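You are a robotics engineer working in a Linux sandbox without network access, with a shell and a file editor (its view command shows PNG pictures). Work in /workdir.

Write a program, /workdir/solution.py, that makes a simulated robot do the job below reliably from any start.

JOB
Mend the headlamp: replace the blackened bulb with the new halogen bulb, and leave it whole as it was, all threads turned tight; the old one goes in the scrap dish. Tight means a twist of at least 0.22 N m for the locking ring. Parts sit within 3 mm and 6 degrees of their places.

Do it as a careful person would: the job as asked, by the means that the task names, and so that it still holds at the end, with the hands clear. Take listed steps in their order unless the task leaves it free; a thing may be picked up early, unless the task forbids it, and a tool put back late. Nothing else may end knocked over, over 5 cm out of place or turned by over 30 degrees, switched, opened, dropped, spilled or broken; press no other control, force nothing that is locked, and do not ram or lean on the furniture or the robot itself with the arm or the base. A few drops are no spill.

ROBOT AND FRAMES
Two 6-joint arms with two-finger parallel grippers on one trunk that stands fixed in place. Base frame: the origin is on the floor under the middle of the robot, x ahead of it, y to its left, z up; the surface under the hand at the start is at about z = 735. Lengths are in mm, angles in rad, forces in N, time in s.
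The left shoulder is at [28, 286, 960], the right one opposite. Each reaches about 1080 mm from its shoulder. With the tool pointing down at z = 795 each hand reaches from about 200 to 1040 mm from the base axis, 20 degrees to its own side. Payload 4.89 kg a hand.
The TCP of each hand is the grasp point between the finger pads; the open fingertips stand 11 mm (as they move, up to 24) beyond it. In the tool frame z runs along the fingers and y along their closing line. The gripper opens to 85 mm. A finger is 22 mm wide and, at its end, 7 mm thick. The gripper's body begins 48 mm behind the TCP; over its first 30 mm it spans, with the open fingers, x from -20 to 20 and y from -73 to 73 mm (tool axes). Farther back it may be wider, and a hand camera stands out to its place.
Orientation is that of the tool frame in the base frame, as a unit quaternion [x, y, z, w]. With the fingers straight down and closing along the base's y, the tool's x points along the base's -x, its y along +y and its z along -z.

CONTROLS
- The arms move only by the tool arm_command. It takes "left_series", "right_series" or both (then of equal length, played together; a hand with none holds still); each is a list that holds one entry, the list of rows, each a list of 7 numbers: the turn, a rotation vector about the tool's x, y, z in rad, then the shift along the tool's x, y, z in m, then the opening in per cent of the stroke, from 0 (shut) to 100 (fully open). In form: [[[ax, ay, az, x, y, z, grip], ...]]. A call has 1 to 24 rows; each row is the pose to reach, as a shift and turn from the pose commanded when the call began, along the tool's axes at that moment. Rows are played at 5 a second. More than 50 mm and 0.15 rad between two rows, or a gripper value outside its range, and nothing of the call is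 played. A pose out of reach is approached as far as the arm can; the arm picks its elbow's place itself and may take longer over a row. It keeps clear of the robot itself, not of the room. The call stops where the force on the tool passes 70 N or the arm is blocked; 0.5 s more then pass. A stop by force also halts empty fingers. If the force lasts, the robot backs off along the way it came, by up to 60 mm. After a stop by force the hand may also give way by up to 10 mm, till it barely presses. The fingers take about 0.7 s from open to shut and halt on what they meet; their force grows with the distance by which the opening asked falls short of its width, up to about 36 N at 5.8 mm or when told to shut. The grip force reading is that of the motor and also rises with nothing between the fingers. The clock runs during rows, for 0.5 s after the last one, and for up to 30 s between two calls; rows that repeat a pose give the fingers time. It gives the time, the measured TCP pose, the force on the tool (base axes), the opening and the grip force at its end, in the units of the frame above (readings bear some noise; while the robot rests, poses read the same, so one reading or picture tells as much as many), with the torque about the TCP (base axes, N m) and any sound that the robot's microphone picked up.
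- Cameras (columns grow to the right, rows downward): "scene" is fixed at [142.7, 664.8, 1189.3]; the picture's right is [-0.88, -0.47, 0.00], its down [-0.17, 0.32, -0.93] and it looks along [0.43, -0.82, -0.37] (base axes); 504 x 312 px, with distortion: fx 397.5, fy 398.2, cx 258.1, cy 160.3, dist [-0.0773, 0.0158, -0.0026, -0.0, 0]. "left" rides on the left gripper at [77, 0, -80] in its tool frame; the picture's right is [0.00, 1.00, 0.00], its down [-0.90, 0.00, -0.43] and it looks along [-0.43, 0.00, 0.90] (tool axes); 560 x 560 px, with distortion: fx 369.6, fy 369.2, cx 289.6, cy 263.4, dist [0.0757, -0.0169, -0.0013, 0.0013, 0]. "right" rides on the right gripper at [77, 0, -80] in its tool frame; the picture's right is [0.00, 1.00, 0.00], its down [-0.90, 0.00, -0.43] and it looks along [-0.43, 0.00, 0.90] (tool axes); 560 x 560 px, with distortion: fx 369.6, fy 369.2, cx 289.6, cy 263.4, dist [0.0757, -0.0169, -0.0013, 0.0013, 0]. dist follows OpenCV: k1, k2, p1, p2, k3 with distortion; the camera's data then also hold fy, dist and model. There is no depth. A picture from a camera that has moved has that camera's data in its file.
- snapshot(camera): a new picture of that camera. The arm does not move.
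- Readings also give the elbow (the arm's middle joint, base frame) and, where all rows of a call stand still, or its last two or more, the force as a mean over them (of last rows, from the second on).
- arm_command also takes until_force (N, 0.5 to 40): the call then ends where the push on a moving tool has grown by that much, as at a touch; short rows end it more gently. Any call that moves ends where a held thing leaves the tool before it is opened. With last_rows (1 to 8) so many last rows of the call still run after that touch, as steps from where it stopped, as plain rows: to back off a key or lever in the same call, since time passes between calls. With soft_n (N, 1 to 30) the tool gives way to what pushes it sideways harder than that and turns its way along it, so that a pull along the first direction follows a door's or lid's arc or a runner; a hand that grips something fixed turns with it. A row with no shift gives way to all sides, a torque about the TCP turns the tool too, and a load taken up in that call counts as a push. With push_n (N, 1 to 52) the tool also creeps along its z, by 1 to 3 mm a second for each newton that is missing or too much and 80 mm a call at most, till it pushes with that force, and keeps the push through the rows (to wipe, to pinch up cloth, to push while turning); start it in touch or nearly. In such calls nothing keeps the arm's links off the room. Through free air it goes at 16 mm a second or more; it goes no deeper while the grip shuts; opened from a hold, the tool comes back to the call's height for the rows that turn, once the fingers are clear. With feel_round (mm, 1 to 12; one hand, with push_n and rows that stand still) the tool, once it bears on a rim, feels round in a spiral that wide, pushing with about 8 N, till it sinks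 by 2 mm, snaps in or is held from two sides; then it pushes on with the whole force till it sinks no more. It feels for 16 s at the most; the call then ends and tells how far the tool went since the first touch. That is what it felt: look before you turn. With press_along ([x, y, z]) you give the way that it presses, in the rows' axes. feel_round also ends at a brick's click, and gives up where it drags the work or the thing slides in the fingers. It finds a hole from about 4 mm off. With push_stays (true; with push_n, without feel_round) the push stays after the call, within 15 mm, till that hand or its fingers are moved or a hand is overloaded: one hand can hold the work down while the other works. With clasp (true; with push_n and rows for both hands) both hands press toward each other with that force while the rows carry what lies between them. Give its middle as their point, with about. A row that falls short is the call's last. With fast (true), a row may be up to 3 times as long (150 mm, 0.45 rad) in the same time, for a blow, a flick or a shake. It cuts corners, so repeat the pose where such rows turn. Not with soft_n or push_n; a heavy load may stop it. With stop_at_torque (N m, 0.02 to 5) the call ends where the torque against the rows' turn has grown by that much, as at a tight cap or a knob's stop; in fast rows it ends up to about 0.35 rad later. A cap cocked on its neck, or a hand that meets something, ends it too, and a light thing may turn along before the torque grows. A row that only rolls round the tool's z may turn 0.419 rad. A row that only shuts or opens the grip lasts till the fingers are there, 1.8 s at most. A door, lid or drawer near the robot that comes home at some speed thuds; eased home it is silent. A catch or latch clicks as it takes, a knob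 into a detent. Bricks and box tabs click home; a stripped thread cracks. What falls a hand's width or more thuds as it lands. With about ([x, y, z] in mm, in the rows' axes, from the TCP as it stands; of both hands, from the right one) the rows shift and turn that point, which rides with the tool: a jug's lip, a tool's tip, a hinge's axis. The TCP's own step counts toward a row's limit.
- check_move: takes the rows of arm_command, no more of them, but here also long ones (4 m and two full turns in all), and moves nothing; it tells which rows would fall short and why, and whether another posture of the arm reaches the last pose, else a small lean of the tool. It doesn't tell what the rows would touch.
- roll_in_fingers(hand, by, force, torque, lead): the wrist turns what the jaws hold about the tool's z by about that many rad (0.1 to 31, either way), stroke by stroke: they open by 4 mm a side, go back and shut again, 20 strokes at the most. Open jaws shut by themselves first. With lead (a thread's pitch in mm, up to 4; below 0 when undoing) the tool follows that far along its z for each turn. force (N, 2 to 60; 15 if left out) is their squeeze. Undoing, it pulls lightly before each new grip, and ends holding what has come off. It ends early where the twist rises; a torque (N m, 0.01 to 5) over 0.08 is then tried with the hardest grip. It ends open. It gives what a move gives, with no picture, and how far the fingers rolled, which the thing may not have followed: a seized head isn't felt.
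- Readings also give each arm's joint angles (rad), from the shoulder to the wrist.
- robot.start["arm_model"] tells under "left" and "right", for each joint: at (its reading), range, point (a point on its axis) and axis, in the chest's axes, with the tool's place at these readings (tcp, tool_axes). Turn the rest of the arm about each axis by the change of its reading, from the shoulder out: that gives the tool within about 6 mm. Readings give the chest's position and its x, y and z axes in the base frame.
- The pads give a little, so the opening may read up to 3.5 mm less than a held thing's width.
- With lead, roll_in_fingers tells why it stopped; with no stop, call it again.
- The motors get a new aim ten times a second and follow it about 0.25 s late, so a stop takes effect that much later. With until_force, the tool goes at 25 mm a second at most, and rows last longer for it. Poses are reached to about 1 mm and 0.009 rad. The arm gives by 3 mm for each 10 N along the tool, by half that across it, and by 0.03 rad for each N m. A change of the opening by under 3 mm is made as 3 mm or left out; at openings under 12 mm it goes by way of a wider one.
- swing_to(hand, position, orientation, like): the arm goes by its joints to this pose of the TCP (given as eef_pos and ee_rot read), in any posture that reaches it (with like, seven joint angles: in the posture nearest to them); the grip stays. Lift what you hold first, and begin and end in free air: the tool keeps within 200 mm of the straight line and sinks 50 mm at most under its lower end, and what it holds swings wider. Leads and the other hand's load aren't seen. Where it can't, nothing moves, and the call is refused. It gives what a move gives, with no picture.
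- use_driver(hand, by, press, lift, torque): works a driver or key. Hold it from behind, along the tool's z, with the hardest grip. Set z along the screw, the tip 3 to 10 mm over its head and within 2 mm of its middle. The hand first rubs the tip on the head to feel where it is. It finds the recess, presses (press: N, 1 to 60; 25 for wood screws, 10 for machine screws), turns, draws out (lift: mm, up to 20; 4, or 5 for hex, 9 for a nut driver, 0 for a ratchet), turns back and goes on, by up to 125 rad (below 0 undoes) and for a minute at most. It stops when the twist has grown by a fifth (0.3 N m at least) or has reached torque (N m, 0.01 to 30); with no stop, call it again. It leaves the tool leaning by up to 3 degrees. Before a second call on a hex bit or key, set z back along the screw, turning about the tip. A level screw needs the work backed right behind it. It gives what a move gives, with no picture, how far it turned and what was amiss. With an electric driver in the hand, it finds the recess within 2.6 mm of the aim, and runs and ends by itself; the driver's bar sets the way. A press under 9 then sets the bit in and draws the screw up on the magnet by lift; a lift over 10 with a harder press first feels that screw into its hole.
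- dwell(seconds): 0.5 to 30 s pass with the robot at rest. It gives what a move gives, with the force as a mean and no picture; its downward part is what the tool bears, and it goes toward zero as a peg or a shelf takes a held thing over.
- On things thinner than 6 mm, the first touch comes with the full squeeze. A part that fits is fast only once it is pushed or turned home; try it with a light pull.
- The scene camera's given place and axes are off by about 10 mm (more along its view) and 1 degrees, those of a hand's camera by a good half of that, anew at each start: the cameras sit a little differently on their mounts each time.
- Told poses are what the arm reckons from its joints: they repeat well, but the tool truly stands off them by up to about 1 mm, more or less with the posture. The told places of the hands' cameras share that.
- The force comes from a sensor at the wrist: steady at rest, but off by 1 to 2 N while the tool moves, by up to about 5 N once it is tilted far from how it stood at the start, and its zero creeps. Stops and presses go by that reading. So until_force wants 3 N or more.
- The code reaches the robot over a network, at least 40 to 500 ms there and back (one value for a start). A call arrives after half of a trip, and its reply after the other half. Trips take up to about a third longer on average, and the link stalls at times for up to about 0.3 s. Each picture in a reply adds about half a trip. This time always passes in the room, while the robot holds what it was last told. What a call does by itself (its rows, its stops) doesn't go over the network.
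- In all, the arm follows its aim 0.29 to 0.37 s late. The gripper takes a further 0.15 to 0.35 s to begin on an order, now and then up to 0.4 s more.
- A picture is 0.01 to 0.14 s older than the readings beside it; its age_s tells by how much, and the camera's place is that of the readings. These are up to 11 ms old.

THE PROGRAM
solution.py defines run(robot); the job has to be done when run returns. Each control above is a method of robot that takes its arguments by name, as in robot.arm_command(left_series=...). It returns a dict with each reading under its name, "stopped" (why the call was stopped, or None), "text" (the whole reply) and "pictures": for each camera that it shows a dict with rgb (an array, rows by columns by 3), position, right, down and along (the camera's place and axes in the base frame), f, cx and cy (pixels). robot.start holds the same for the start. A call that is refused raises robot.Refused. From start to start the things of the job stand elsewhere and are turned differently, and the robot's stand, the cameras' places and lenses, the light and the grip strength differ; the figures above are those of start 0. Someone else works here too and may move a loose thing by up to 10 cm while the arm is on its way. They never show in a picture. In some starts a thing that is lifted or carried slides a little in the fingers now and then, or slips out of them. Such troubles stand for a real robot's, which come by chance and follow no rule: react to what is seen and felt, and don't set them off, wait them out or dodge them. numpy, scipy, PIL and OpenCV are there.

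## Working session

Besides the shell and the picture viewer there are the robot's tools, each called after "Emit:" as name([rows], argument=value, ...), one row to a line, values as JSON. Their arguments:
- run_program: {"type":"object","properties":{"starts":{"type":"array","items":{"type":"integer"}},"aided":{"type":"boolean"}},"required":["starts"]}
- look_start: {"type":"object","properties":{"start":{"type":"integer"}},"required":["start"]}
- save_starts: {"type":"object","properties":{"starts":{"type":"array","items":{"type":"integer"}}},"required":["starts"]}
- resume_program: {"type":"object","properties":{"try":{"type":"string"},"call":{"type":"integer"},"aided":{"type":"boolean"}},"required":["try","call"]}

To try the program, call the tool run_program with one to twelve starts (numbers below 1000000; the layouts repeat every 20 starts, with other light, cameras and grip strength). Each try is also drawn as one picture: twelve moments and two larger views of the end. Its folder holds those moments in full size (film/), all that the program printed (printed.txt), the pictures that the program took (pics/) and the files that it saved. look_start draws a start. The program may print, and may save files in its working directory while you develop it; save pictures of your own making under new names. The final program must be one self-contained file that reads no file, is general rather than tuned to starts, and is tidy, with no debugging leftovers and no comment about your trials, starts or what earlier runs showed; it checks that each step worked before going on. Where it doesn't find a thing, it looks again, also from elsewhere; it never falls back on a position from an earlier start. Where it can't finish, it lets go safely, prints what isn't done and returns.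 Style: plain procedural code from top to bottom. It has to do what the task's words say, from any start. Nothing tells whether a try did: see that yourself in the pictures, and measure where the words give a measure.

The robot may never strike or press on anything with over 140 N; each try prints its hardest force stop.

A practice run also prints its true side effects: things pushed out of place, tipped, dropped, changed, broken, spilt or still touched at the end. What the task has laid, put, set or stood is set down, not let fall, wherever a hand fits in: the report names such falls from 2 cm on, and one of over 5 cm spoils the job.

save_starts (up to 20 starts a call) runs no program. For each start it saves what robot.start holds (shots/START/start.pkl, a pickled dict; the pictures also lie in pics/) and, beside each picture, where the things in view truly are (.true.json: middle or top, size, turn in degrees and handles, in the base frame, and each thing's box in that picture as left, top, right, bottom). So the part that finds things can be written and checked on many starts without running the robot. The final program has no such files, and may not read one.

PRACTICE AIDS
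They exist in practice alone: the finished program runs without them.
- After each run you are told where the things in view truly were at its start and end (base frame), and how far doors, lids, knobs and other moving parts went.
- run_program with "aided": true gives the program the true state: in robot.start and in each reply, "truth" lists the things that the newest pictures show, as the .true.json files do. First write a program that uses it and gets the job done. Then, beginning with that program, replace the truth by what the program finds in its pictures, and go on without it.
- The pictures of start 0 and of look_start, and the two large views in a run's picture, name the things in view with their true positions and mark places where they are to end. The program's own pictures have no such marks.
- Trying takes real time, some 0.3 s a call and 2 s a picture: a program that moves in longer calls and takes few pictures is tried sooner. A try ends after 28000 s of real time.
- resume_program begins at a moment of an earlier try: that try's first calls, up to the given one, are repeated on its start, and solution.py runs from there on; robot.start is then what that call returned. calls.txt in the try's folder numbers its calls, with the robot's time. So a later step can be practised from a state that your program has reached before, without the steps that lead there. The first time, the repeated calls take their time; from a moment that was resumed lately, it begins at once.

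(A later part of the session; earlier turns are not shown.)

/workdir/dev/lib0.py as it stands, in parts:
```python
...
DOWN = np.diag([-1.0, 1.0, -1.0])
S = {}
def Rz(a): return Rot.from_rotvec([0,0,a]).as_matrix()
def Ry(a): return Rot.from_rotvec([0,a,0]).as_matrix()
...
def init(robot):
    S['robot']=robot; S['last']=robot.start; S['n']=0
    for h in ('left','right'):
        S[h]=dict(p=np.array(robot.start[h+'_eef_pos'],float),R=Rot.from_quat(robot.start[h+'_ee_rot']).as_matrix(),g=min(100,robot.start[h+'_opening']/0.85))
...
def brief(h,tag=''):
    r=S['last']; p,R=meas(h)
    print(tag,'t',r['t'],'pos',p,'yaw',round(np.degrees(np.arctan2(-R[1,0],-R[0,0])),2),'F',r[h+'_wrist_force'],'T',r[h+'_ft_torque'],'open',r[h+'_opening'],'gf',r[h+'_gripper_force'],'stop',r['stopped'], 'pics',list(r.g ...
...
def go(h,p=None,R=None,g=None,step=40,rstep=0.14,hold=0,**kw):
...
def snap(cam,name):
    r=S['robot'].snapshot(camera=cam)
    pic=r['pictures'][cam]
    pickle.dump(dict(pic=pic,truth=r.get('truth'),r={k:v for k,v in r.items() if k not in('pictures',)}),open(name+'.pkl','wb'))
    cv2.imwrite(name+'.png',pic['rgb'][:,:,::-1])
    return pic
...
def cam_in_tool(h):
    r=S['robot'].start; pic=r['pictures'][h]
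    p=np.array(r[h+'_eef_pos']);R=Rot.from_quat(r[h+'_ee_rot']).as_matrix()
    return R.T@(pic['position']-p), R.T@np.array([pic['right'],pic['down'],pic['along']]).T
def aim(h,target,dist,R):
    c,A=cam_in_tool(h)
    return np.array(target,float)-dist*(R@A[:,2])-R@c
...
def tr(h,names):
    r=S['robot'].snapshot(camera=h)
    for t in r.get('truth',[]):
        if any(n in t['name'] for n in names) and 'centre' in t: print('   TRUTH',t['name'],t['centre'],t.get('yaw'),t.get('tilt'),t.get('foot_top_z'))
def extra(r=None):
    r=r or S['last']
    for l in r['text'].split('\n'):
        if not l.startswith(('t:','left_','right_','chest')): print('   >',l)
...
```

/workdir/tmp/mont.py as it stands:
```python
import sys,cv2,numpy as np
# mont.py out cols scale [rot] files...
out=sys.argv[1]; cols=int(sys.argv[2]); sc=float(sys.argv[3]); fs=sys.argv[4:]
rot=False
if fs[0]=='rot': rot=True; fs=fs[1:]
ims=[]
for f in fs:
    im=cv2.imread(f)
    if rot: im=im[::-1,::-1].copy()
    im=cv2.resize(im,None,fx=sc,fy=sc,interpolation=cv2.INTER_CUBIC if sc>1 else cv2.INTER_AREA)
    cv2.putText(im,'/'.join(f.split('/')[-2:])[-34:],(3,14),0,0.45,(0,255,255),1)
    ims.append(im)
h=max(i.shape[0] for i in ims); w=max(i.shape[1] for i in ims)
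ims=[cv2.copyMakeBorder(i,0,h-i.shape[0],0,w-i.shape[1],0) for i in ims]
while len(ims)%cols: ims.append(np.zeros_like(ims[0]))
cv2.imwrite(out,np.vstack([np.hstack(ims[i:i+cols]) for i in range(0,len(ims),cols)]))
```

Emit:
run_program(starts=[1,2,3,5,7,8], aided=true)

```text
start 1: the program ran to its end; ended at 125 s after 37 calls; force stops 0; side effects: none; picture: runs/011_start1/film.png
truly, at the start (base frame, mm): headlamp unit middle [565.0, 15.0, 777.0], turned -90.0 degrees; halogen bulb middle [639.0, -236.0, 785.0], turned -87.0 degrees; rubber dust cap middle [565.0, 15.0, 835.0], turned -90.0 degrees; scrap dish top [665.0, 292.0, 739.0], turned -71.0 degrees; scrap dish middle [665.0, 292.0, 748.0], turned -71.0 degrees; bulb block middle [639.0, -237.0, 764.0], turned -87.0 degrees; teal work t-shirt middle [854.0, 446.0, 778.0], its own corners (two of the hem, then the upper outer ends) [[729.0, 445.0, 744.0], [877.0, 459.0, 742.0], [763.0, 332.0, 737.0], [772.0, 507.0, 736.0]], the middle of its top edge [991.0, 415.0, 742.0], 14% lying open
truly, at the end (base frame, mm): headlamp unit middle [565.0, 15.0, 777.0], turned -90.0 degrees; halogen bulb middle [639.0, -236.0, 785.0], turned -87.0 degrees; pressure collar middle [565.0, 15.0, 826.0], turned -90.0 degrees; locking ring middle [565.0, 15.0, 828.0], turned 90.0 degrees; rubber dust cap middle [450.0, -120.0, 768.0], turned -90.0 degrees; blackened bulb middle [566.0, 16.0, 803.0], turned -90.0 degrees; scrap dish top [665.0, 292.0, 739.0], turned -71.0 degrees; bulb block middle [639.0, -237.0, 764.0], turned -87.0 degrees; headlamp leaflet middle [876.0, -24.0, 868.0], turned -87.0 degrees; scrap dish middle [665.0, 292.0, 748.0], turned -71.0 degrees
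grip rubber dust cap t 31.0 tcp [564.8, 14.9, 879.1] open 19.6 | ([565.0, 15.0, 835.0], -90.0, 0) |  
carry rubber dust cap t 32.5 tcp [564.9, 15.1, 935.4] open 19.6 | ([565.0, 15.0, 891.0], -90.0, 0) |  pop
   > heard: pop
carry rubber dust cap t 34.7 tcp [449.9, -120.4, 934.9] open 19.6 | ([450.0, -120.0, 891.0], -90.0, 0) |  
put rubber dust cap t 38.1 tcp [450.3, -119.8, 813.1] open 19.6 | ([450.0, -120.0, 891.0], -90.0, 0) | stopped in row 5 (right hand): the force on the tool changed 
grip locking ring t 51.4 tcp [565.0, 14.7, 849.5] open 44.8 | ([565.0, 15.0, 823.0], -90.0, 0) |  
undo locking ring t 124.9 tcp [564.7, 14.7, 855.5] open 66.8 | ([565.0, 15.0, 823.0], -90.0, 0) |  
-15.708 6 [ 3.000e-03 -1.300e-02 -3.136e+00]

start 2: the program ran to its end; ended at 118 s after 37 calls; force stops 0; side effects: none; picture: runs/011_start2/film.png
truly, at the start (base frame, mm): headlamp unit middle [515.0, 15.0, 777.0], turned -90.0 degrees; halogen bulb middle [545.0, -187.0, 785.0], turned -72.0 degrees; rubber dust cap middle [515.0, 15.0, 835.0], turned -90.0 degrees; scrap dish top [582.0, 280.0, 739.0], turned -90.0 degrees; bulb block middle [544.0, -188.0, 764.0], turned -72.0 degrees; scrap dish middle [582.0, 280.0, 748.0], turned -90.0 degrees; teal work t-shirt middle [803.0, 446.0, 778.0], its own corners (two of the hem, then the upper outer ends) [[679.0, 446.0, 744.0], [827.0, 459.0, 742.0], [713.0, 332.0, 737.0], [722.0, 507.0, 736.0]], the middle of its top edge [941.0, 415.0, 742.0], 14% lying open; headlamp leaflet middle [827.0, 16.0, 868.0], turned -98.0 degrees
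truly, at the end (base frame, mm): headlamp unit middle [515.0, 15.0, 777.0], turned -90.0 degrees; halogen bulb middle [545.0, -187.0, 785.0], turned -72.0 degrees; pressure collar middle [515.0, 15.0, 826.0], turned -90.0 degrees; locking ring middle [515.0, 15.0, 828.0], turned 90.0 degrees; rubber dust cap middle [399.0, -120.0, 768.0], turned -90.0 degrees; blackened bulb middle [516.0, 16.0, 803.0], turned -90.0 degrees; scrap dish top [582.0, 280.0, 739.0], turned -90.0 degrees; bulb block middle [544.0, -188.0, 764.0], turned -72.0 degrees; scrap dish middle [582.0, 280.0, 748.0], turned -90.0 degrees; headlamp leaflet middle [827.0, 16.0, 868.0], turned -98.0 degrees
grip rubber dust cap t 28.6 tcp [515.2, 15.2, 879.1] open 19.4 | ([515.0, 15.0, 835.0], -90.0, 0) |  
carry rubber dust cap t 29.9 tcp [515.2, 14.8, 934.8] open 19.4 | ([514.0, 15.0, 890.0], -90.0, 0) |  pop
   > heard: pop
carry rubber dust cap t 31.7 tcp [399.4, -120.6, 934.3] open 19.4 | ([399.0, -121.0, 890.0], -90.0, 0) |  
put rubber dust cap t 34.7 tcp [400.0, -120.1, 813.0] open 19.4 | ([399.0, -121.0, 890.0], -90.0, 0) | stopped in row 5 (right hand): the force on the tool changed 
grip locking ring t 47.0 tcp [515.4, 15.2, 849.4] open 44.6 | ([515.0, 15.0, 823.0], -90.0, 0) |  
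undo locking ring t 117.6 tcp [515.6, 15.2, 855.1] open 67.0 | ([515.0, 15.0, 823.0], -90.0, 0) |  
-15.708 6 [ 0.    -0.013  3.14 ]

start 3: the program ran to its end; ended at 120 s after 37 calls; force stops 0; side effects: none; picture: runs/011_start3/film.png
truly, at the start (base frame, mm): headlamp unit middle [415.0, -85.0, 777.0], turned -90.0 degrees; halogen bulb middle [414.0, -277.0, 785.0], turned -126.0 degrees; rubber dust cap middle [415.0, -85.0, 835.0], turned -90.0 degrees; scrap dish top [529.0, 183.0, 739.0], turned -77.0 degrees; headlamp leaflet middle [717.0, -164.0, 868.0], turned -94.0 degrees; scrap dish middle [529.0, 183.0, 748.0], turned -77.0 degrees; bulb block middle [413.0, -277.0, 764.0], turned -126.0 degrees; teal work t-shirt middle [703.0, 346.0, 778.0], its own corners (two of the hem, then the upper outer ends) [[579.0, 346.0, 744.0], [727.0, 359.0, 742.0], [613.0, 232.0, 737.0], [622.0, 407.0, 736.0]], the middle of its top edge [841.0, 315.0, 742.0], 14% lying open
truly, at the end (base frame, mm): headlamp unit middle [415.0, -85.0, 777.0], turned -90.0 degrees; halogen bulb middle [414.0, -277.0, 785.0], turned -126.0 degrees; pressure collar middle [415.0, -85.0, 826.0], turned -90.0 degrees; locking ring middle [415.0, -85.0, 828.0], turned 90.0 degrees; rubber dust cap middle [300.0, -220.0, 768.0], turned -90.0 degrees; blackened bulb middle [416.0, -84.0, 803.0], turned -90.0 degrees; scrap dish top [529.0, 183.0, 739.0], turned -77.0 degrees; bulb block middle [413.0, -277.0, 764.0], turned -126.0 degrees; headlamp leaflet middle [717.0, -164.0, 868.0], turned -94.0 degrees; scrap dish middle [529.0, 183.0, 748.0], turned -77.0 degrees
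grip rubber dust cap t 29.8 tcp [415.0, -85.2, 878.6] open 19.7 | ([415.0, -85.0, 835.0], -90.0, 0) |  
carry rubber dust cap t 31.0 tcp [414.9, -85.2, 935.1] open 19.7 | ([415.0, -85.0, 891.0], -90.0, 0) |  pop
   > heard: pop
carry rubber dust cap t 32.8 tcp [299.6, -219.6, 933.8] open 19.7 | ([299.0, -219.0, 890.0], -90.0, 0) |  
put rubber dust cap t 35.8 tcp [300.1, -219.9, 812.4] open 19.7 | ([299.0, -219.0, 890.0], -90.0, 0) | stopped in row 5 (right hand): the force on the tool changed 
grip locking ring t 48.4 tcp [414.6, -85.2, 849.5] open 44.9 | ([415.0, -85.0, 823.0], -90.0, 0) |  
undo locking ring t 119.8 tcp [414.9, -85.7, 855.7] open 66.6 | ([415.0, -85.0, 823.0], -90.0, 0) |  
-15.708 6 [ 0.009 -0.013 -3.132]

start 5: the program ran to its end; ended at 121 s after 37 calls; force stops 0; side effects: none; picture: runs/011_start5/film.png
truly, at the start (base frame, mm): headlamp unit middle [515.0, -35.0, 777.0], turned -90.0 degrees; halogen bulb middle [514.0, -275.0, 785.0], turned -97.0 degrees; rubber dust cap middle [515.0, -35.0, 835.0], turned -90.0 degrees; scrap dish top [588.0, 247.0, 739.0], turned -87.0 degrees; bulb block middle [513.0, -276.0, 764.0], turned -97.0 degrees; scrap dish middle [588.0, 247.0, 748.0], turned -87.0 degrees; headlamp leaflet middle [806.0, -58.0, 868.0], turned -95.0 degrees
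truly, at the end (base frame, mm): headlamp unit middle [515.0, -35.0, 777.0], turned -90.0 degrees; halogen bulb middle [514.0, -275.0, 785.0], turned -97.0 degrees; pressure collar middle [515.0, -35.0, 826.0], turned -90.0 degrees; locking ring middle [515.0, -35.0, 828.0], turned 90.0 degrees; rubber dust cap middle [400.0, -170.0, 768.0], turned -90.0 degrees; blackened bulb middle [516.0, -34.0, 803.0], turned -90.0 degrees; scrap dish top [588.0, 247.0, 739.0], turned -87.0 degrees; bulb block middle [513.0, -276.0, 764.0], turned -97.0 degrees; headlamp leaflet middle [806.0, -58.0, 868.0], turned -95.0 degrees; scrap dish middle [588.0, 247.0, 748.0], turned -87.0 degrees
grip rubber dust cap t 29.6 tcp [515.0, -35.6, 878.8] open 19.6 | ([515.0, -35.0, 835.0], -90.0, 0) |  
carry rubber dust cap t 30.8 tcp [514.8, -35.0, 935.0] open 19.6 | ([515.0, -35.0, 891.0], -90.0, 0) |  pop
   > heard: pop
carry rubber dust cap t 32.6 tcp [399.7, -169.9, 935.0] open 19.6 | ([400.0, -170.0, 891.0], -90.0, 0) |  
put rubber dust cap t 35.7 tcp [399.5, -169.8, 812.8] open 19.6 | ([400.0, -170.0, 891.0], -90.0, 0) | stopped in row 5 (right hand): the force on the tool changed 
grip locking ring t 48.1 tcp [515.5, -35.4, 849.2] open 44.9 | ([515.0, -35.0, 823.0], -90.0, 0) |  
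undo locking ring t 120.6 tcp [514.5, -35.3, 855.3] open 66.9 | ([515.0, -35.0, 823.0], -90.0, 0) |  
-15.708 6 [-0.006  0.031 -3.135]

start 7: the program ran to its end; ended at 127 s after 37 calls; force stops 0; side effects: none; picture: runs/011_start7/film.png
truly, at the start (base frame, mm): headlamp unit middle [515.0, 15.0, 777.0], turned -90.0 degrees; halogen bulb middle [527.0, -168.0, 785.0], turned -62.0 degrees; rubber dust cap middle [515.0, 15.0, 835.0], turned -90.0 degrees; scrap dish top [614.0, 299.0, 739.0], turned -84.0 degrees; scrap dish middle [614.0, 299.0, 748.0], turned -84.0 degrees; headlamp leaflet middle [786.0, -99.0, 868.0], turned -83.0 degrees; bulb block middle [527.0, -169.0, 764.0], turned -62.0 degrees
truly, at the end (base frame, mm): headlamp unit middle [515.0, 15.0, 777.0], turned -90.0 degrees; halogen bulb middle [527.0, -168.0, 785.0], turned -62.0 degrees; pressure collar middle [515.0, 15.0, 826.0], turned -90.0 degrees; locking ring middle [515.0, 15.0, 828.0], turned 89.0 degrees; rubber dust cap middle [400.0, -120.0, 768.0], turned -90.0 degrees; blackened bulb middle [516.0, 15.0, 803.0], turned -90.0 degrees; scrap dish top [614.0, 299.0, 739.0], turned -84.0 degrees; bulb block middle [527.0, -169.0, 764.0], turned -62.0 degrees; headlamp leaflet middle [786.0, -99.0, 868.0], turned -83.0 degrees; scrap dish middle [614.0, 299.0, 748.0], turned -84.0 degrees
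grip rubber dust cap t 32.9 tcp [514.8, 14.9, 878.9] open 19.6 | ([515.0, 15.0, 835.0], -90.0, 0) |  
carry rubber dust cap t 34.6 tcp [514.8, 15.2, 935.4] open 19.6 | ([515.0, 15.0, 891.0], -90.0, 0) |  pop
   > heard: pop
carry rubber dust cap t 36.9 tcp [399.5, -120.0, 934.5] open 19.6 | ([400.0, -120.0, 890.0], -90.0, 0) |  
put rubber dust cap t 40.6 tcp [400.1, -120.1, 812.8] open 19.6 | ([400.0, -120.0, 890.0], -90.0, 0) | stopped in row 5 (right hand): the force on the tool changed 
grip locking ring t 54.7 tcp [514.7, 14.8, 849.6] open 44.8 | ([515.0, 15.0, 823.0], -90.0, 0) |  
undo locking ring t 126.7 tcp [514.4, 14.6, 855.6] open 66.8 | ([515.0, 15.0, 823.0], -90.0, 0) |  
-15.708 6 [-0.022 -0.016 -3.137]

start 8: the program ran to its end; ended at 136 s after 37 calls; force stops 0; side effects: none; picture: runs/011_start8/film.png
truly, at the start (base frame, mm): headlamp unit middle [415.0, -85.0, 777.0], turned -90.0 degrees; halogen bulb middle [449.0, -277.0, 785.0], turned -103.0 degrees; rubber dust cap middle [415.0, -85.0, 835.0], turned -90.0 degrees; scrap dish top [486.0, 186.0, 739.0], turned -84.0 degrees; headlamp leaflet middle [668.0, -43.0, 868.0], turned -92.0 degrees; scrap dish middle [486.0, 186.0, 748.0], turned -84.0 degrees
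truly, at the end (base frame, mm): headlamp unit middle [413.0, -86.0, 777.0], turned -90.0 degrees; halogen bulb middle [449.0, -277.0, 785.0], turned -103.0 degrees; pressure collar middle [413.0, -86.0, 826.0], turned -90.0 degrees; locking ring middle [413.0, -86.0, 828.0], turned 91.0 degrees; rubber dust cap middle [300.0, -220.0, 768.0], turned -90.0 degrees; blackened bulb middle [413.0, -86.0, 803.0], turned -90.0 degrees; scrap dish top [486.0, 186.0, 739.0], turned -84.0 degrees; bulb block middle [448.0, -278.0, 764.0], turned -103.0 degrees; headlamp leaflet middle [668.0, -43.0, 868.0], turned -92.0 degrees; scrap dish middle [486.0, 186.0, 748.0], turned -84.0 degrees
grip rubber dust cap t 37.9 tcp [415.1, -85.2, 878.9] open 19.6 | ([415.0, -85.0, 835.0], -90.0, 0) |  
carry rubber dust cap t 40.0 tcp [415.2, -85.3, 934.6] open 19.6 | ([414.0, -85.0, 891.0], -90.0, 1) |  pop
   > heard: pop
carry rubber dust cap t 42.9 tcp [300.2, -220.0, 934.8] open 19.6 | ([299.0, -220.0, 890.0], -90.0, 1) |  
put rubber dust cap t 47.3 tcp [299.7, -220.0, 812.5] open 19.6 | ([299.0, -220.0, 890.0], -90.0, 1) | stopped in row 5 (right hand): the force on the tool changed 
grip locking ring t 63.6 tcp [415.7, -86.3, 849.0] open 44.9 | ([413.0, -86.0, 823.0], -90.0, 0) |  
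undo locking ring t 136.1 tcp [412.1, -86.5, 854.9] open 66.8 | ([413.0, -86.0, 823.0], -90.0, 0) |  
-15.708 6 [-3.00e-03  3.00e-03  3.14e+00]
```

```bash
cd /workdir; ls runs/011_start8; python3 - <<'E'
import pickle,glob
for f in sorted(glob.glob('runs/011_start8/0*.pkl')):
    d=pickle.load(open(f,'rb'))
    print(f.split('/')[-1],[(t['name'].split()[-1],t['centre'],t.get('tilt')) for t in d['truth'] if t['name'] in('headlamp unit','rubber dust cap')])
E
cat runs/011_start8/calls.txt | tr '\n' ';' | cut -c1-900
```

```text
001_survey.pkl
002_cal.pkl
003_cal.pkl
004_cal.pkl
005_cal.pkl
006_cal.pkl
007_near_cap.pkl
008_grip_cap.pkl
009_held_cap.pkl
010_held_cap.pkl
011_near_ring.pkl
012_grip_ring.pkl
calls.txt
film
film.png
pics
printed.txt
solution.py
001_survey.pkl [('unit', [415.0, -85.0, 777.0], 0), ('cap', [415.0, -85.0, 835.0], 0)]
002_cal.pkl [('unit', [415.0, -85.0, 777.0], 0), ('cap', [415.0, -85.0, 835.0], 0)]
003_cal.pkl [('unit', [415.0, -85.0, 777.0], 0), ('cap', [415.0, -85.0, 835.0], 0)]
004_cal.pkl [('unit', [415.0, -85.0, 777.0], 0), ('cap', [415.0, -85.0, 835.0], 0)]
005_cal.pkl [('unit', [415.0, -85.0, 777.0], 0), ('cap', [415.0, -85.0, 835.0], 0)]
006_cal.pkl [('unit', [415.0, -85.0, 777.0], 0), ('cap', [415.0, -85.0, 835.0], 0)]
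007_near_cap.pkl [('unit', [415.0, -85.0, 777.0], 0), ('cap', [415.0, -85.0, 835.0], 0)]
008_grip_cap.pkl [('unit', [415.0, -85.0, 777.0], 0), ('cap', [415.0, -85.0, 835.0], 0)]
009_held_cap.pkl [('unit', [413.0, -86.0, 777.0], 0), ('cap', [414.0, -85.0, 891.0], 1)]
010_held_cap.pkl [('unit', [413.0, -86.0, 777.0], 0), ('cap', [299.0, -220.0, 890.0], 1)]
011_near_ring.pkl [('unit', [413.0, -86.0, 777.0], 0), ('cap', [300.0, -220.0, 768.0], 0)]
012_grip_ring.pkl [('unit', [413.0, -86.0, 777.0], 0), ('cap', [300.0, -220.0, 768.0], 0)]
1 2.9 s arm_command;2 6.3 s arm_command;3 6.7 s snapshot;4 8.9 s arm_command;5 9.4 s snapshot;6 13.1 s arm_command;7 13.5 s snapshot;8 16.4 s arm_command;9 16.8 s snapshot;10 21.5 s arm_command;11 25.3 s arm_command;12 25.8 s snapshot;13 29.4 s arm_command;14 29.8 s snapshot;15 31.3 s arm_command;16 31.7 s snapshot;17 33.8 s arm_command;18 35.7 s arm_command;19 37.9 s arm_command;20 38.4 s snapshot;21 40.0 s arm_command;22 40.4 s snapshot;23 42.9 s arm_command;24 43.4 s snapshot;25 45.2 s arm_command;26 47.3 s arm_command;27 49.5 s arm_command;28 51.0 s arm_command;29 52.4 s arm_command;30 54.5 s arm_command;31 56.3 s arm_command;32 56.8 s snapshot;33 58.9 s arm_command;34 60.7 s arm_command;35 63.6 s arm_command;36 64.0 s snapshot;37 136.1 s roll_in_fingers;
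```

```bash
cd /workdir; cp solution.py dev/aided1.py; cat dev/lib0.py > solution.py; cat >> solution.py <<'E'
def run(robot):
    init(robot); h='right'; S[h]['g']=0; S[h]['R']=DOWN
    p=S[h]['p'].copy()
    for dz in [1.5,3,4.5,6,7.5,9,10.5,12,14,16,20]:
        r=go(h,p+[0,0,dz],hold=2); print(dz,r[h+'_eef_pos'],r[h+'_mean force'],r[h+'_ft_torque'],r.get('heard'))
        if dz in (6,9,12,16,20): tr(h,['unit','cap'])
E
```

```text
(no output)
```

Emit:
resume_program(try="011_start8", call=19, aided=true)

```text
start 8: the program ran to its end; ended at 60 s after 16 calls; force stops 0; side effects: hl cap is still touched; picture: runs/012_start8/film.png
truly, at the start (base frame, mm): headlamp unit middle [415.0, -85.0, 777.0], turned -90.0 degrees; halogen bulb middle [449.0, -277.0, 785.0], turned -103.0 degrees; rubber dust cap middle [415.0, -85.0, 835.0], turned -90.0 degrees; scrap dish top [486.0, 186.0, 739.0], turned -84.0 degrees; headlamp leaflet middle [668.0, -43.0, 868.0], turned -92.0 degrees; scrap dish middle [486.0, 186.0, 748.0], turned -84.0 degrees
truly, at the end (base frame, mm): headlamp unit middle [415.0, -85.0, 797.0], turned -90.0 degrees; halogen bulb middle [449.0, -277.0, 785.0], turned -103.0 degrees; rubber dust cap middle [415.0, -85.0, 854.0], turned -90.0 degrees; scrap dish top [486.0, 186.0, 739.0], turned -84.0 degrees; bulb block middle [448.0, -278.0, 764.0], turned -103.0 degrees; headlamp leaflet middle [668.0, -43.0, 868.0], turned -92.0 degrees; scrap dish middle [486.0, 186.0, 748.0], turned -84.0 degrees
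1.5 [415.2, -85.3, 878.6] [0.42, -0.21, -2.34] [0.02, 0.02, 0.0] None
3 [415.2, -85.3, 878.6] [0.67, 0.29, -8.5] [0.02, 0.02, 0.01] None
4.5 [415.2, -85.3, 878.6] [0.28, 0.36, -12.15] [0.03, -0.02, 0.01] None
6 [415.3, -85.4, 879.1] [0.08, -0.11, -17.28] [0.05, -0.02, 0.01] None
   TRUTH headlamp unit [415.0, -85.0, 778.0] -90.0 0 [736.0, 820.0]
   TRUTH rubber dust cap [415.0, -85.0, 835.0] -90.0 0 [802.0, 869.0]
7.5 [415.2, -85.6, 880.9] [-0.06, -0.24, -17.58] [0.03, -0.04, -0.01] None
9 [415.3, -85.7, 882.7] [-0.02, -0.12, -17.97] [0.01, 0.0, -0.01] None
   TRUTH headlamp unit [415.0, -85.0, 781.0] -90.0 0 [739.0, 823.0]
   TRUTH rubber dust cap [415.0, -85.0, 838.0] -90.0 0 [805.0, 872.0]
10.5 [415.6, -85.6, 884.1] [0.25, -0.09, -18.04] [0.0, 0.04, 0.0] None
12 [415.5, -85.5, 885.6] [0.1, -0.13, -18.13] [0.05, -0.01, -0.01] None
   TRUTH headlamp unit [415.0, -85.0, 784.0] -90.0 0 [742.0, 826.0]
   TRUTH rubber dust cap [415.0, -85.0, 841.0] -90.0 0 [808.0, 875.0]
14 [415.3, -84.8, 887.2] [-0.04, -0.34, -18.01] [0.06, -0.06, -0.02] None
16 [415.3, -85.2, 889.3] [0.09, -0.09, -17.99] [0.0, 0.0, 0.0] None
   TRUTH headlamp unit [415.0, -85.0, 787.0] -90.0 0 [745.0, 829.0]
   TRUTH rubber dust cap [415.0, -85.0, 845.0] -90.0 0 [811.0, 879.0]
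20 [415.5, -85.4, 898.7] [-0.19, -0.13, -18.01] [0.03, -0.02, 0.0] None
   TRUTH headlamp unit [415.0, -85.0, 797.0] -90.0 0 [755.0, 839.0]
   TRUTH rubber dust cap [415.0, -85.0, 854.0] -90.0 0 [821.0, 888.0]
```

```bash
cd /workdir; cat dev/lib0.py > solution.py; cat >> solution.py <<'E'
def run(robot):
    init(robot); h='right'; S[h]['g']=0; S[h]['R']=DOWN
    L=np.array([415,-85,751.]); u=np.array([-1,1,0])/2**.5
    R=Rz(np.radians(-45))@Ry(np.radians(-28))@DOWN
    c=L+u*103
    tcp=c-R@[11,0,24.6]
    go('left',tcp+u*60+[0,0,150],R,g=0); brief('left'); print(S['last']['left_joint angles'])
    go('left',tcp+[0,0,12]); snap('scene','s0'); snap('left','l0')
    go('left',tcp-[0,0,8],until_force=5,step=4); brief('left'); print(tcp)
    r=go('left',hold=8,push_n=30,push_stays=True,press_along=list(R.T@[0,0,-1.])); brief('left'); extra(); snap('scene','s1'); snap('left','l1')
    p=S[h]['p'].copy()
    for dz in [3,6,7.5,9,10.5,12,14,16,20]:
        r=go(h,p+[0,0,dz],hold=2); print(dz,r[h+'_eef_pos'],r[h+'_mean force'],r.get('heard'),r['left_eef_pos'],r['left_wrist_force'])
        if dz in (6,9,12,16,20): tr(h,['unit'])
E
```

```text
(no output)
```

Emit:
resume_program(try="011_start8", call=19, aided=true)

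```text
start 8: the program ran to its end; ended at 69 s after 22 calls; force stops 0; side effects: hl unit is still touched; hl cap is still touched; picture: runs/013_start8/film.png
truly, at the start (base frame, mm): headlamp unit middle [415.0, -85.0, 777.0], turned -90.0 degrees; halogen bulb middle [449.0, -277.0, 785.0], turned -103.0 degrees; rubber dust cap middle [415.0, -85.0, 835.0], turned -90.0 degrees; scrap dish top [486.0, 186.0, 739.0], turned -84.0 degrees; headlamp leaflet middle [668.0, -43.0, 868.0], turned -92.0 degrees; scrap dish middle [486.0, 186.0, 748.0], turned -84.0 degrees
truly, at the end (base frame, mm): headlamp unit middle [415.0, -85.0, 777.0], turned -90.0 degrees; rubber dust cap middle [414.0, -85.0, 855.0], turned -90.0 degrees; scrap dish top [486.0, 186.0, 739.0], turned -84.0 degrees; bulb block middle [448.0, -278.0, 764.0], turned -103.0 degrees; scrap dish middle [486.0, 186.0, 748.0], turned -84.0 degrees; headlamp leaflet middle [668.0, -43.0, 868.0], turned -92.0 degrees
 t 41.5 pos [298.4  31.6 927.7] yaw -44.79 F [-1.0, 0.0, 1.3] T [0.03, -0.09, 0.08] open 0.0 gf 31.1 stop None pics [] {}
[0.7, -0.08, 0.0, 2.478, 2.883, 1.531, -0.073]
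 t 46.5 pos [341.2 -10.7 782.4] yaw -44.79 F [-0.6, -0.5, 2.7] T [0.09, -0.04, 0.08] open 0.0 gf 31.3 stop stopped in row 4 (left hand): the force on the tool changed by as much as was asked; the commanded pose now lies on the row's line, as far along as the tool got pics [] {}
[340.86934554 -10.86934554 777.88469797]
 t 49.4 pos [341.  -10.6 782.3] yaw -44.75 F [-4.2, 5.5, 30.0] T [0.2, 0.03, 0.07] open 0.0 gf 28.6 stop None pics [] {}
   > left joints allow a turn about the tool's z of: [2.967, -2.967]
3 [415.1, -85.3, 878.6] [3.36, 0.13, -6.82] None [341.0, -10.7, 782.3] [-4.3, 5.5, 30.3]
6 [414.7, -85.5, 878.7] [3.93, 0.99, -13.94] None [341.0, -10.7, 782.3] [-4.2, 5.4, 30.0]
   TRUTH headlamp unit [415.0, -85.0, 777.0] -90.0 0 [735.0, 819.0]
7.5 [415.3, -85.1, 886.3] [0.52, 0.01, -4.85] pop [341.1, -10.7, 782.3] [-3.6, 4.6, 29.1]
9 [414.6, -84.6, 887.5] [-0.17, 0.02, -0.62] None [341.1, -10.7, 782.3] [-3.7, 5.1, 29.9]
   TRUTH headlamp unit [415.0, -85.0, 777.0] -90.0 0 [735.0, 819.0]
10.5 [414.4, -85.1, 889.6] [-0.12, 0.15, -0.92] None [341.1, -10.8, 782.3] [-3.8, 5.1, 29.9]
12 [414.7, -84.8, 891.2] [0.07, 0.05, -0.73] None [341.1, -10.8, 782.3] [-3.3, 4.8, 29.4]
   TRUTH headlamp unit [415.0, -85.0, 777.0] -90.0 0 [735.0, 819.0]
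14 [414.4, -84.8, 893.2] [-0.04, -0.05, -0.74] None [341.1, -10.8, 782.3] [-4.0, 5.0, 29.6]
16 [415.2, -85.0, 895.2] [-0.18, 0.11, -0.93] None [341.1, -10.8, 782.3] [-3.8, 5.1, 29.7]
   TRUTH headlamp unit [415.0, -85.0, 777.0] -90.0 0 [735.0, 819.0]
20 [414.5, -84.9, 899.3] [-0.25, -0.04, -0.66] None [341.1, -10.8, 782.3] [-3.5, 4.8, 29.8]
   TRUTH headlamp unit [415.0, -85.0, 777.0] -90.0 0 [735.0, 819.0]
```

```bash
cd /workdir; d=$(ls -d runs/*_start8 | tail -1); head -7 $d/printed.txt | cut -c1-260; python3 tmp/mont.py tmp/m.png 3 1 $d/s1.png $d/l1.png $d/film/11*.png
```

```text
 t 41.5 pos [298.4  31.6 927.7] yaw -44.79 F [-1.0, 0.0, 1.3] T [0.03, -0.09, 0.08] open 0.0 gf 31.1 stop None pics [] {}
[0.7, -0.08, 0.0, 2.478, 2.883, 1.531, -0.073]
 t 46.5 pos [341.2 -10.7 782.4] yaw -44.79 F [-0.6, -0.5, 2.7] T [0.09, -0.04, 0.08] open 0.0 gf 31.3 stop stopped in row 4 (left hand): the force on the tool changed by as much as was asked; the commanded pose now lies on the row's line, as far along as the t
[340.86934554 -10.86934554 777.88469797]
 t 49.4 pos [341.  -10.6 782.3] yaw -44.75 F [-4.2, 5.5, 30.0] T [0.2, 0.03, 0.07] open 0.0 gf 28.6 stop None pics [] {}
   > left joints allow a turn about the tool's z of: [2.967, -2.967]
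3 [415.1, -85.3, 878.6] [3.36, 0.13, -6.82] None [341.0, -10.7, 782.3] [-4.3, 5.5, 30.3]
```

View /workdir/tmp/m.png

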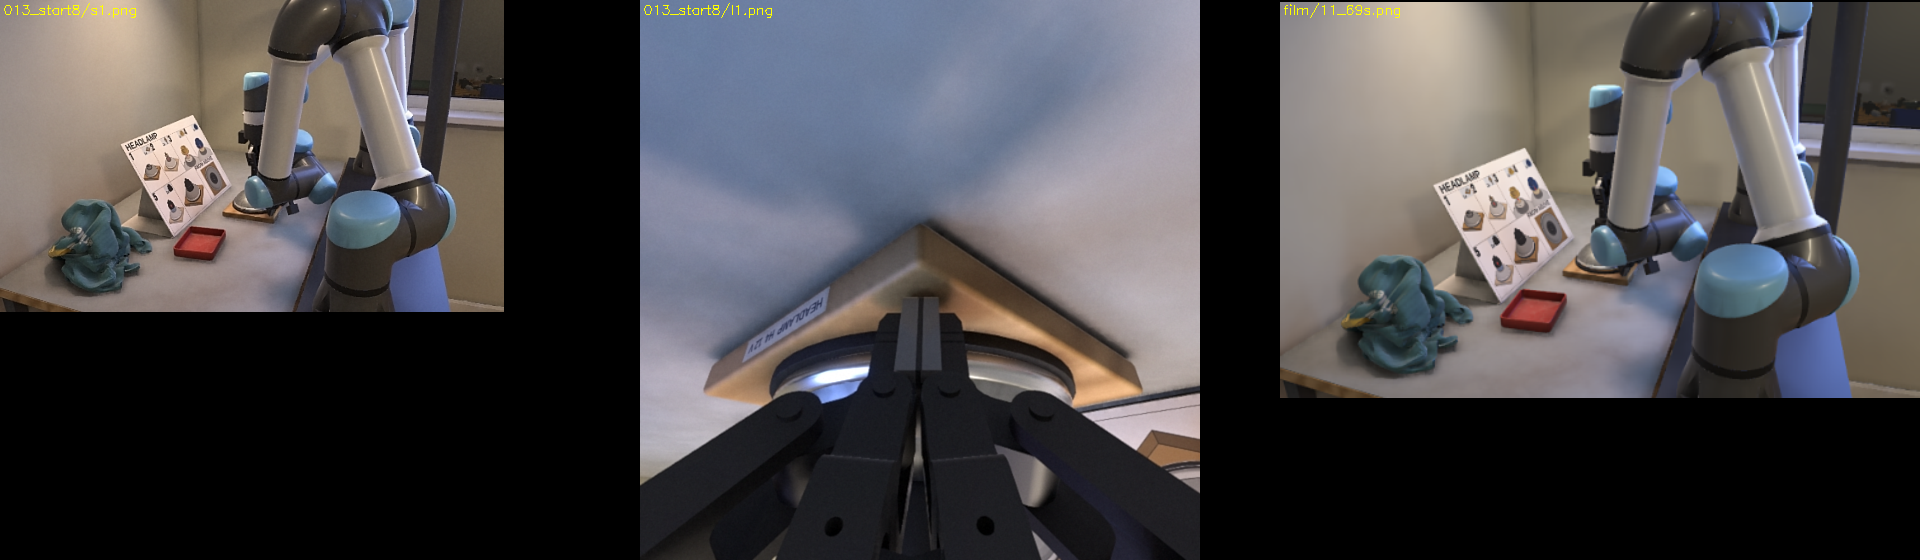

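```bash
cd /workdir; cat > dev/vis0.py <<'E'
import numpy as np, cv2
from scipy.spatial.transform import Rotation
EYE=np.eye(3)
def turn(v): return Rotation.from_rotvec(v).as_matrix()
def make_view(pic, fix=np.zeros(6)):
    A=np.array([pic['right'],pic['down'],pic['along']],float).T
    u,_,vt=np.linalg.svd(A); A=u@vt
    img=cv2.GaussianBlur(pic['rgb'].astype(np.float32),(0,0),0.8)
    return dict(C0=np.array(pic['position'],float),A0=A,fix=fix,img=np.sqrt(img/255),rgb=pic['rgb'],K=(pic['f'],pic['fy'],pic['cx'],pic['cy']),dist=np.array(pic['dist'],float))
def cam(v,fix=None):
    fix=v['fix'] if fix is None else fix
    return v['C0']+v['A0']@fix[:3], v['A0']@turn(fix[3:6])
def project(v,P,fix=None):
    C,A=cam(v,fix); q=(P-C)@A
    x=q[...,0]/q[...,2]; y=q[...,1]/q[...,2]; r=x*x+y*y
    k1,k2,p1,p2,k3=v['dist']; k=1+r*(k1+r*(k2+r*k3)); f,fy,cx,cy=v['K']
    return np.stack([f*(x*k+2*p1*x*y+p2*(r+2*x*x))+cx, fy*(y*k+p1*(r+2*y*y)+2*p2*x*y)+cy],-1)
def sample(img,uv):
    s=uv.shape[:-1]; m=uv.reshape(-1,s[-1],2).astype(np.float32)
    return cv2.remap(img,m,None,cv2.INTER_LINEAR,borderMode=cv2.BORDER_REPLICATE).reshape(*s,-1)
def edge_search(v,uv,n,k):
    d=np.arange(-k-1,k+1.01,0.5)
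    prof=sample(v['img'],uv[:,None]+d[None,:,None]*n[:,None])
    g=np.linalg.norm(prof[:,2:]-prof[:,:-2],axis=2); d=d[1:-1]
    pk=(g[:,1:-1]>=g[:,2:])&(g[:,1:-1]>g[:,:-2])
    sc=pk*np.minimum(g[:,1:-1],0.08)*np.exp(-0.5*(d[1:-1]/(0.7*k))**2)
    j=sc.argmax(1)+1; i=np.arange(len(j))
    a,b,c=g[i,j-1],g[i,j],g[i,j+1]
    off=d[j]+0.25*(a-c)/np.minimum(a-2*b+c,-1e-6)
    return off, np.where(sc.max(1)>0,b,0)
E
cat > dev/overlay.py <<'E'
import sys,pickle,glob; sys.path.insert(0,'dev')
from vis0 import *
from scipy.optimize import least_squares
def load(f): return pickle.load(open(f,'rb'))['pic']
th=np.linspace(0,2*np.pi,120,endpoint=False)
def circ(c,r,z): return np.stack([c[0]+r*np.cos(th),c[1]+r*np.sin(th),735+z+0*th],1)
def draw(v,curves,centre,half,sc):
    c=project(v,np.array(centre,float)).astype(int)
    im=cv2.copyMakeBorder(v['rgb'][:,:,::-1],half,half,half,half,0)[c[1]:c[1]+2*half,c[0]:c[0]+2*half]
    im=(255*(im/255.)**0.6).astype(np.uint8)
    im=cv2.resize(im,None,fx=sc,fy=sc,interpolation=cv2.INTER_CUBIC)
    for P in curves:
        for u in (project(v,P)-c+half+0.5)*sc-0.5: cv2.circle(im,(int(round(u[0])),int(round(u[1]))),0,(0,255,0),-1)
    return im[::-1,::-1]
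def rays(v,uv):
    f,fy,cx,cy=v['K']; C,A=cam(v)
    n=cv2.undistortPoints(np.array(uv,float).reshape(-1,1,2),np.array([[f,0,cx],[0,fy,cy],[0,0,1]]),v['dist']).reshape(-1,2)
    return C,np.c_[n,np.ones(len(n))]@A.T
def unwrap(v,c,zs,rs,half):
    # silhouette plane: through the axis, facing the camera
    C,A=cam(v); d=np.array([c[0]-C[0],c[1]-C[1],0]); d/=np.linalg.norm(d); e=np.array([d[1],-d[0],0])
    P=np.array([c[0],c[1],735.])+rs[None,:,None]*e+zs[:,None,None]*np.array([0,0,1.])
    return sample(v['rgb'],project(v,P))
E
cat dev/lib0.py > solution.py; cat >> solution.py <<'E'
def run(robot):
    init(robot); h='right'
    go('left',[450,450,1150])
    u=np.array([515,-85,800.])
    k=0
    go(h,[515,-85,1000],DOWN)
    for yaw,z in [(0,1000),(0,915),(80,915),(160,915),(80,1000),(0,950),(-80,915),(-140,915),(-70,1000)]:
        go(h,[515,-85,z],Rz(np.radians(yaw))@DOWN); snap(h,f'cal{k}'); k+=1
    go(h,[515,-85,1000],DOWN)
    R=Rz(np.radians(-45))@Ry(np.radians(-45))@DOWN
    go('left',aim('left',[515,-85,790],260,R)+[0,0,100],R)
    go('right',[515,-300,1100],DOWN)
    go('left',aim('left',[515,-85,790],260,R),R); snap('left','side0')
E
```

```text
(no output)
```

Emit:
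run_program(starts=[0])

```text
start 0: the program ran to its end; ended at 36 s after 26 calls; force stops 0; side effects: none; picture: runs/014_start0/film.png
truly, at the start (base frame, mm): headlamp unit middle [515.0, -85.0, 777.0], turned -90.0 degrees; halogen bulb middle [521.0, -263.0, 785.0], turned -105.0 degrees; rubber dust cap middle [515.0, -85.0, 835.0], turned -90.0 degrees; scrap dish top [589.0, 203.0, 739.0], turned -88.0 degrees; bulb block middle [520.0, -264.0, 764.0], turned -105.0 degrees; scrap dish middle [589.0, 203.0, 748.0], turned -88.0 degrees; headlamp leaflet middle [790.0, -104.0, 868.0], turned -95.0 degrees
truly, at the end (base frame, mm): headlamp unit middle [515.0, -85.0, 777.0], turned -90.0 degrees; halogen bulb middle [521.0, -263.0, 785.0], turned -105.0 degrees; rubber dust cap middle [515.0, -85.0, 835.0], turned -90.0 degrees; scrap dish top [589.0, 203.0, 739.0], turned -88.0 degrees; scrap dish middle [589.0, 203.0, 748.0], turned -88.0 degrees; bulb block middle [520.0, -264.0, 764.0], turned -105.0 degrees; headlamp leaflet middle [790.0, -104.0, 868.0], turned -95.0 degrees
{'stopped': None, 'text': 'taken', 'taken': ''}
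```

```bash
cd /workdir; d=$(ls -d runs/*_start0 | tail -1); echo $d; python3 - <<E
import sys; sys.path.insert(0,'dev')
from overlay import *
c=[515,-85]
prof=[(80,20),(80,26),(35.5,66),(35.5,97),(26.5,97),(26.5,117),(9.75,133)]
sq=lambda h,z:np.concatenate([np.linspace([c[0]+a*h,c[1]+b*h,735+z],[c[0]+b*h,c[1]-a*h,735+z],40) for a,b in[(1,1),(1,-1),(-1,-1),(-1,1)]])
cur=[circ(c,r,z) for r,z in prof]+[sq(85,0),sq(85,20)]
ims=[draw(make_view(load(f)),cur,[515,-85,790],170,2.2) for f in ['$d/cal1.pkl','runs/003_start0/cap2.pkl']]
cv2.imwrite('tmp/m.png',np.hstack(ims))
E
```

```text
runs/014_start0
```

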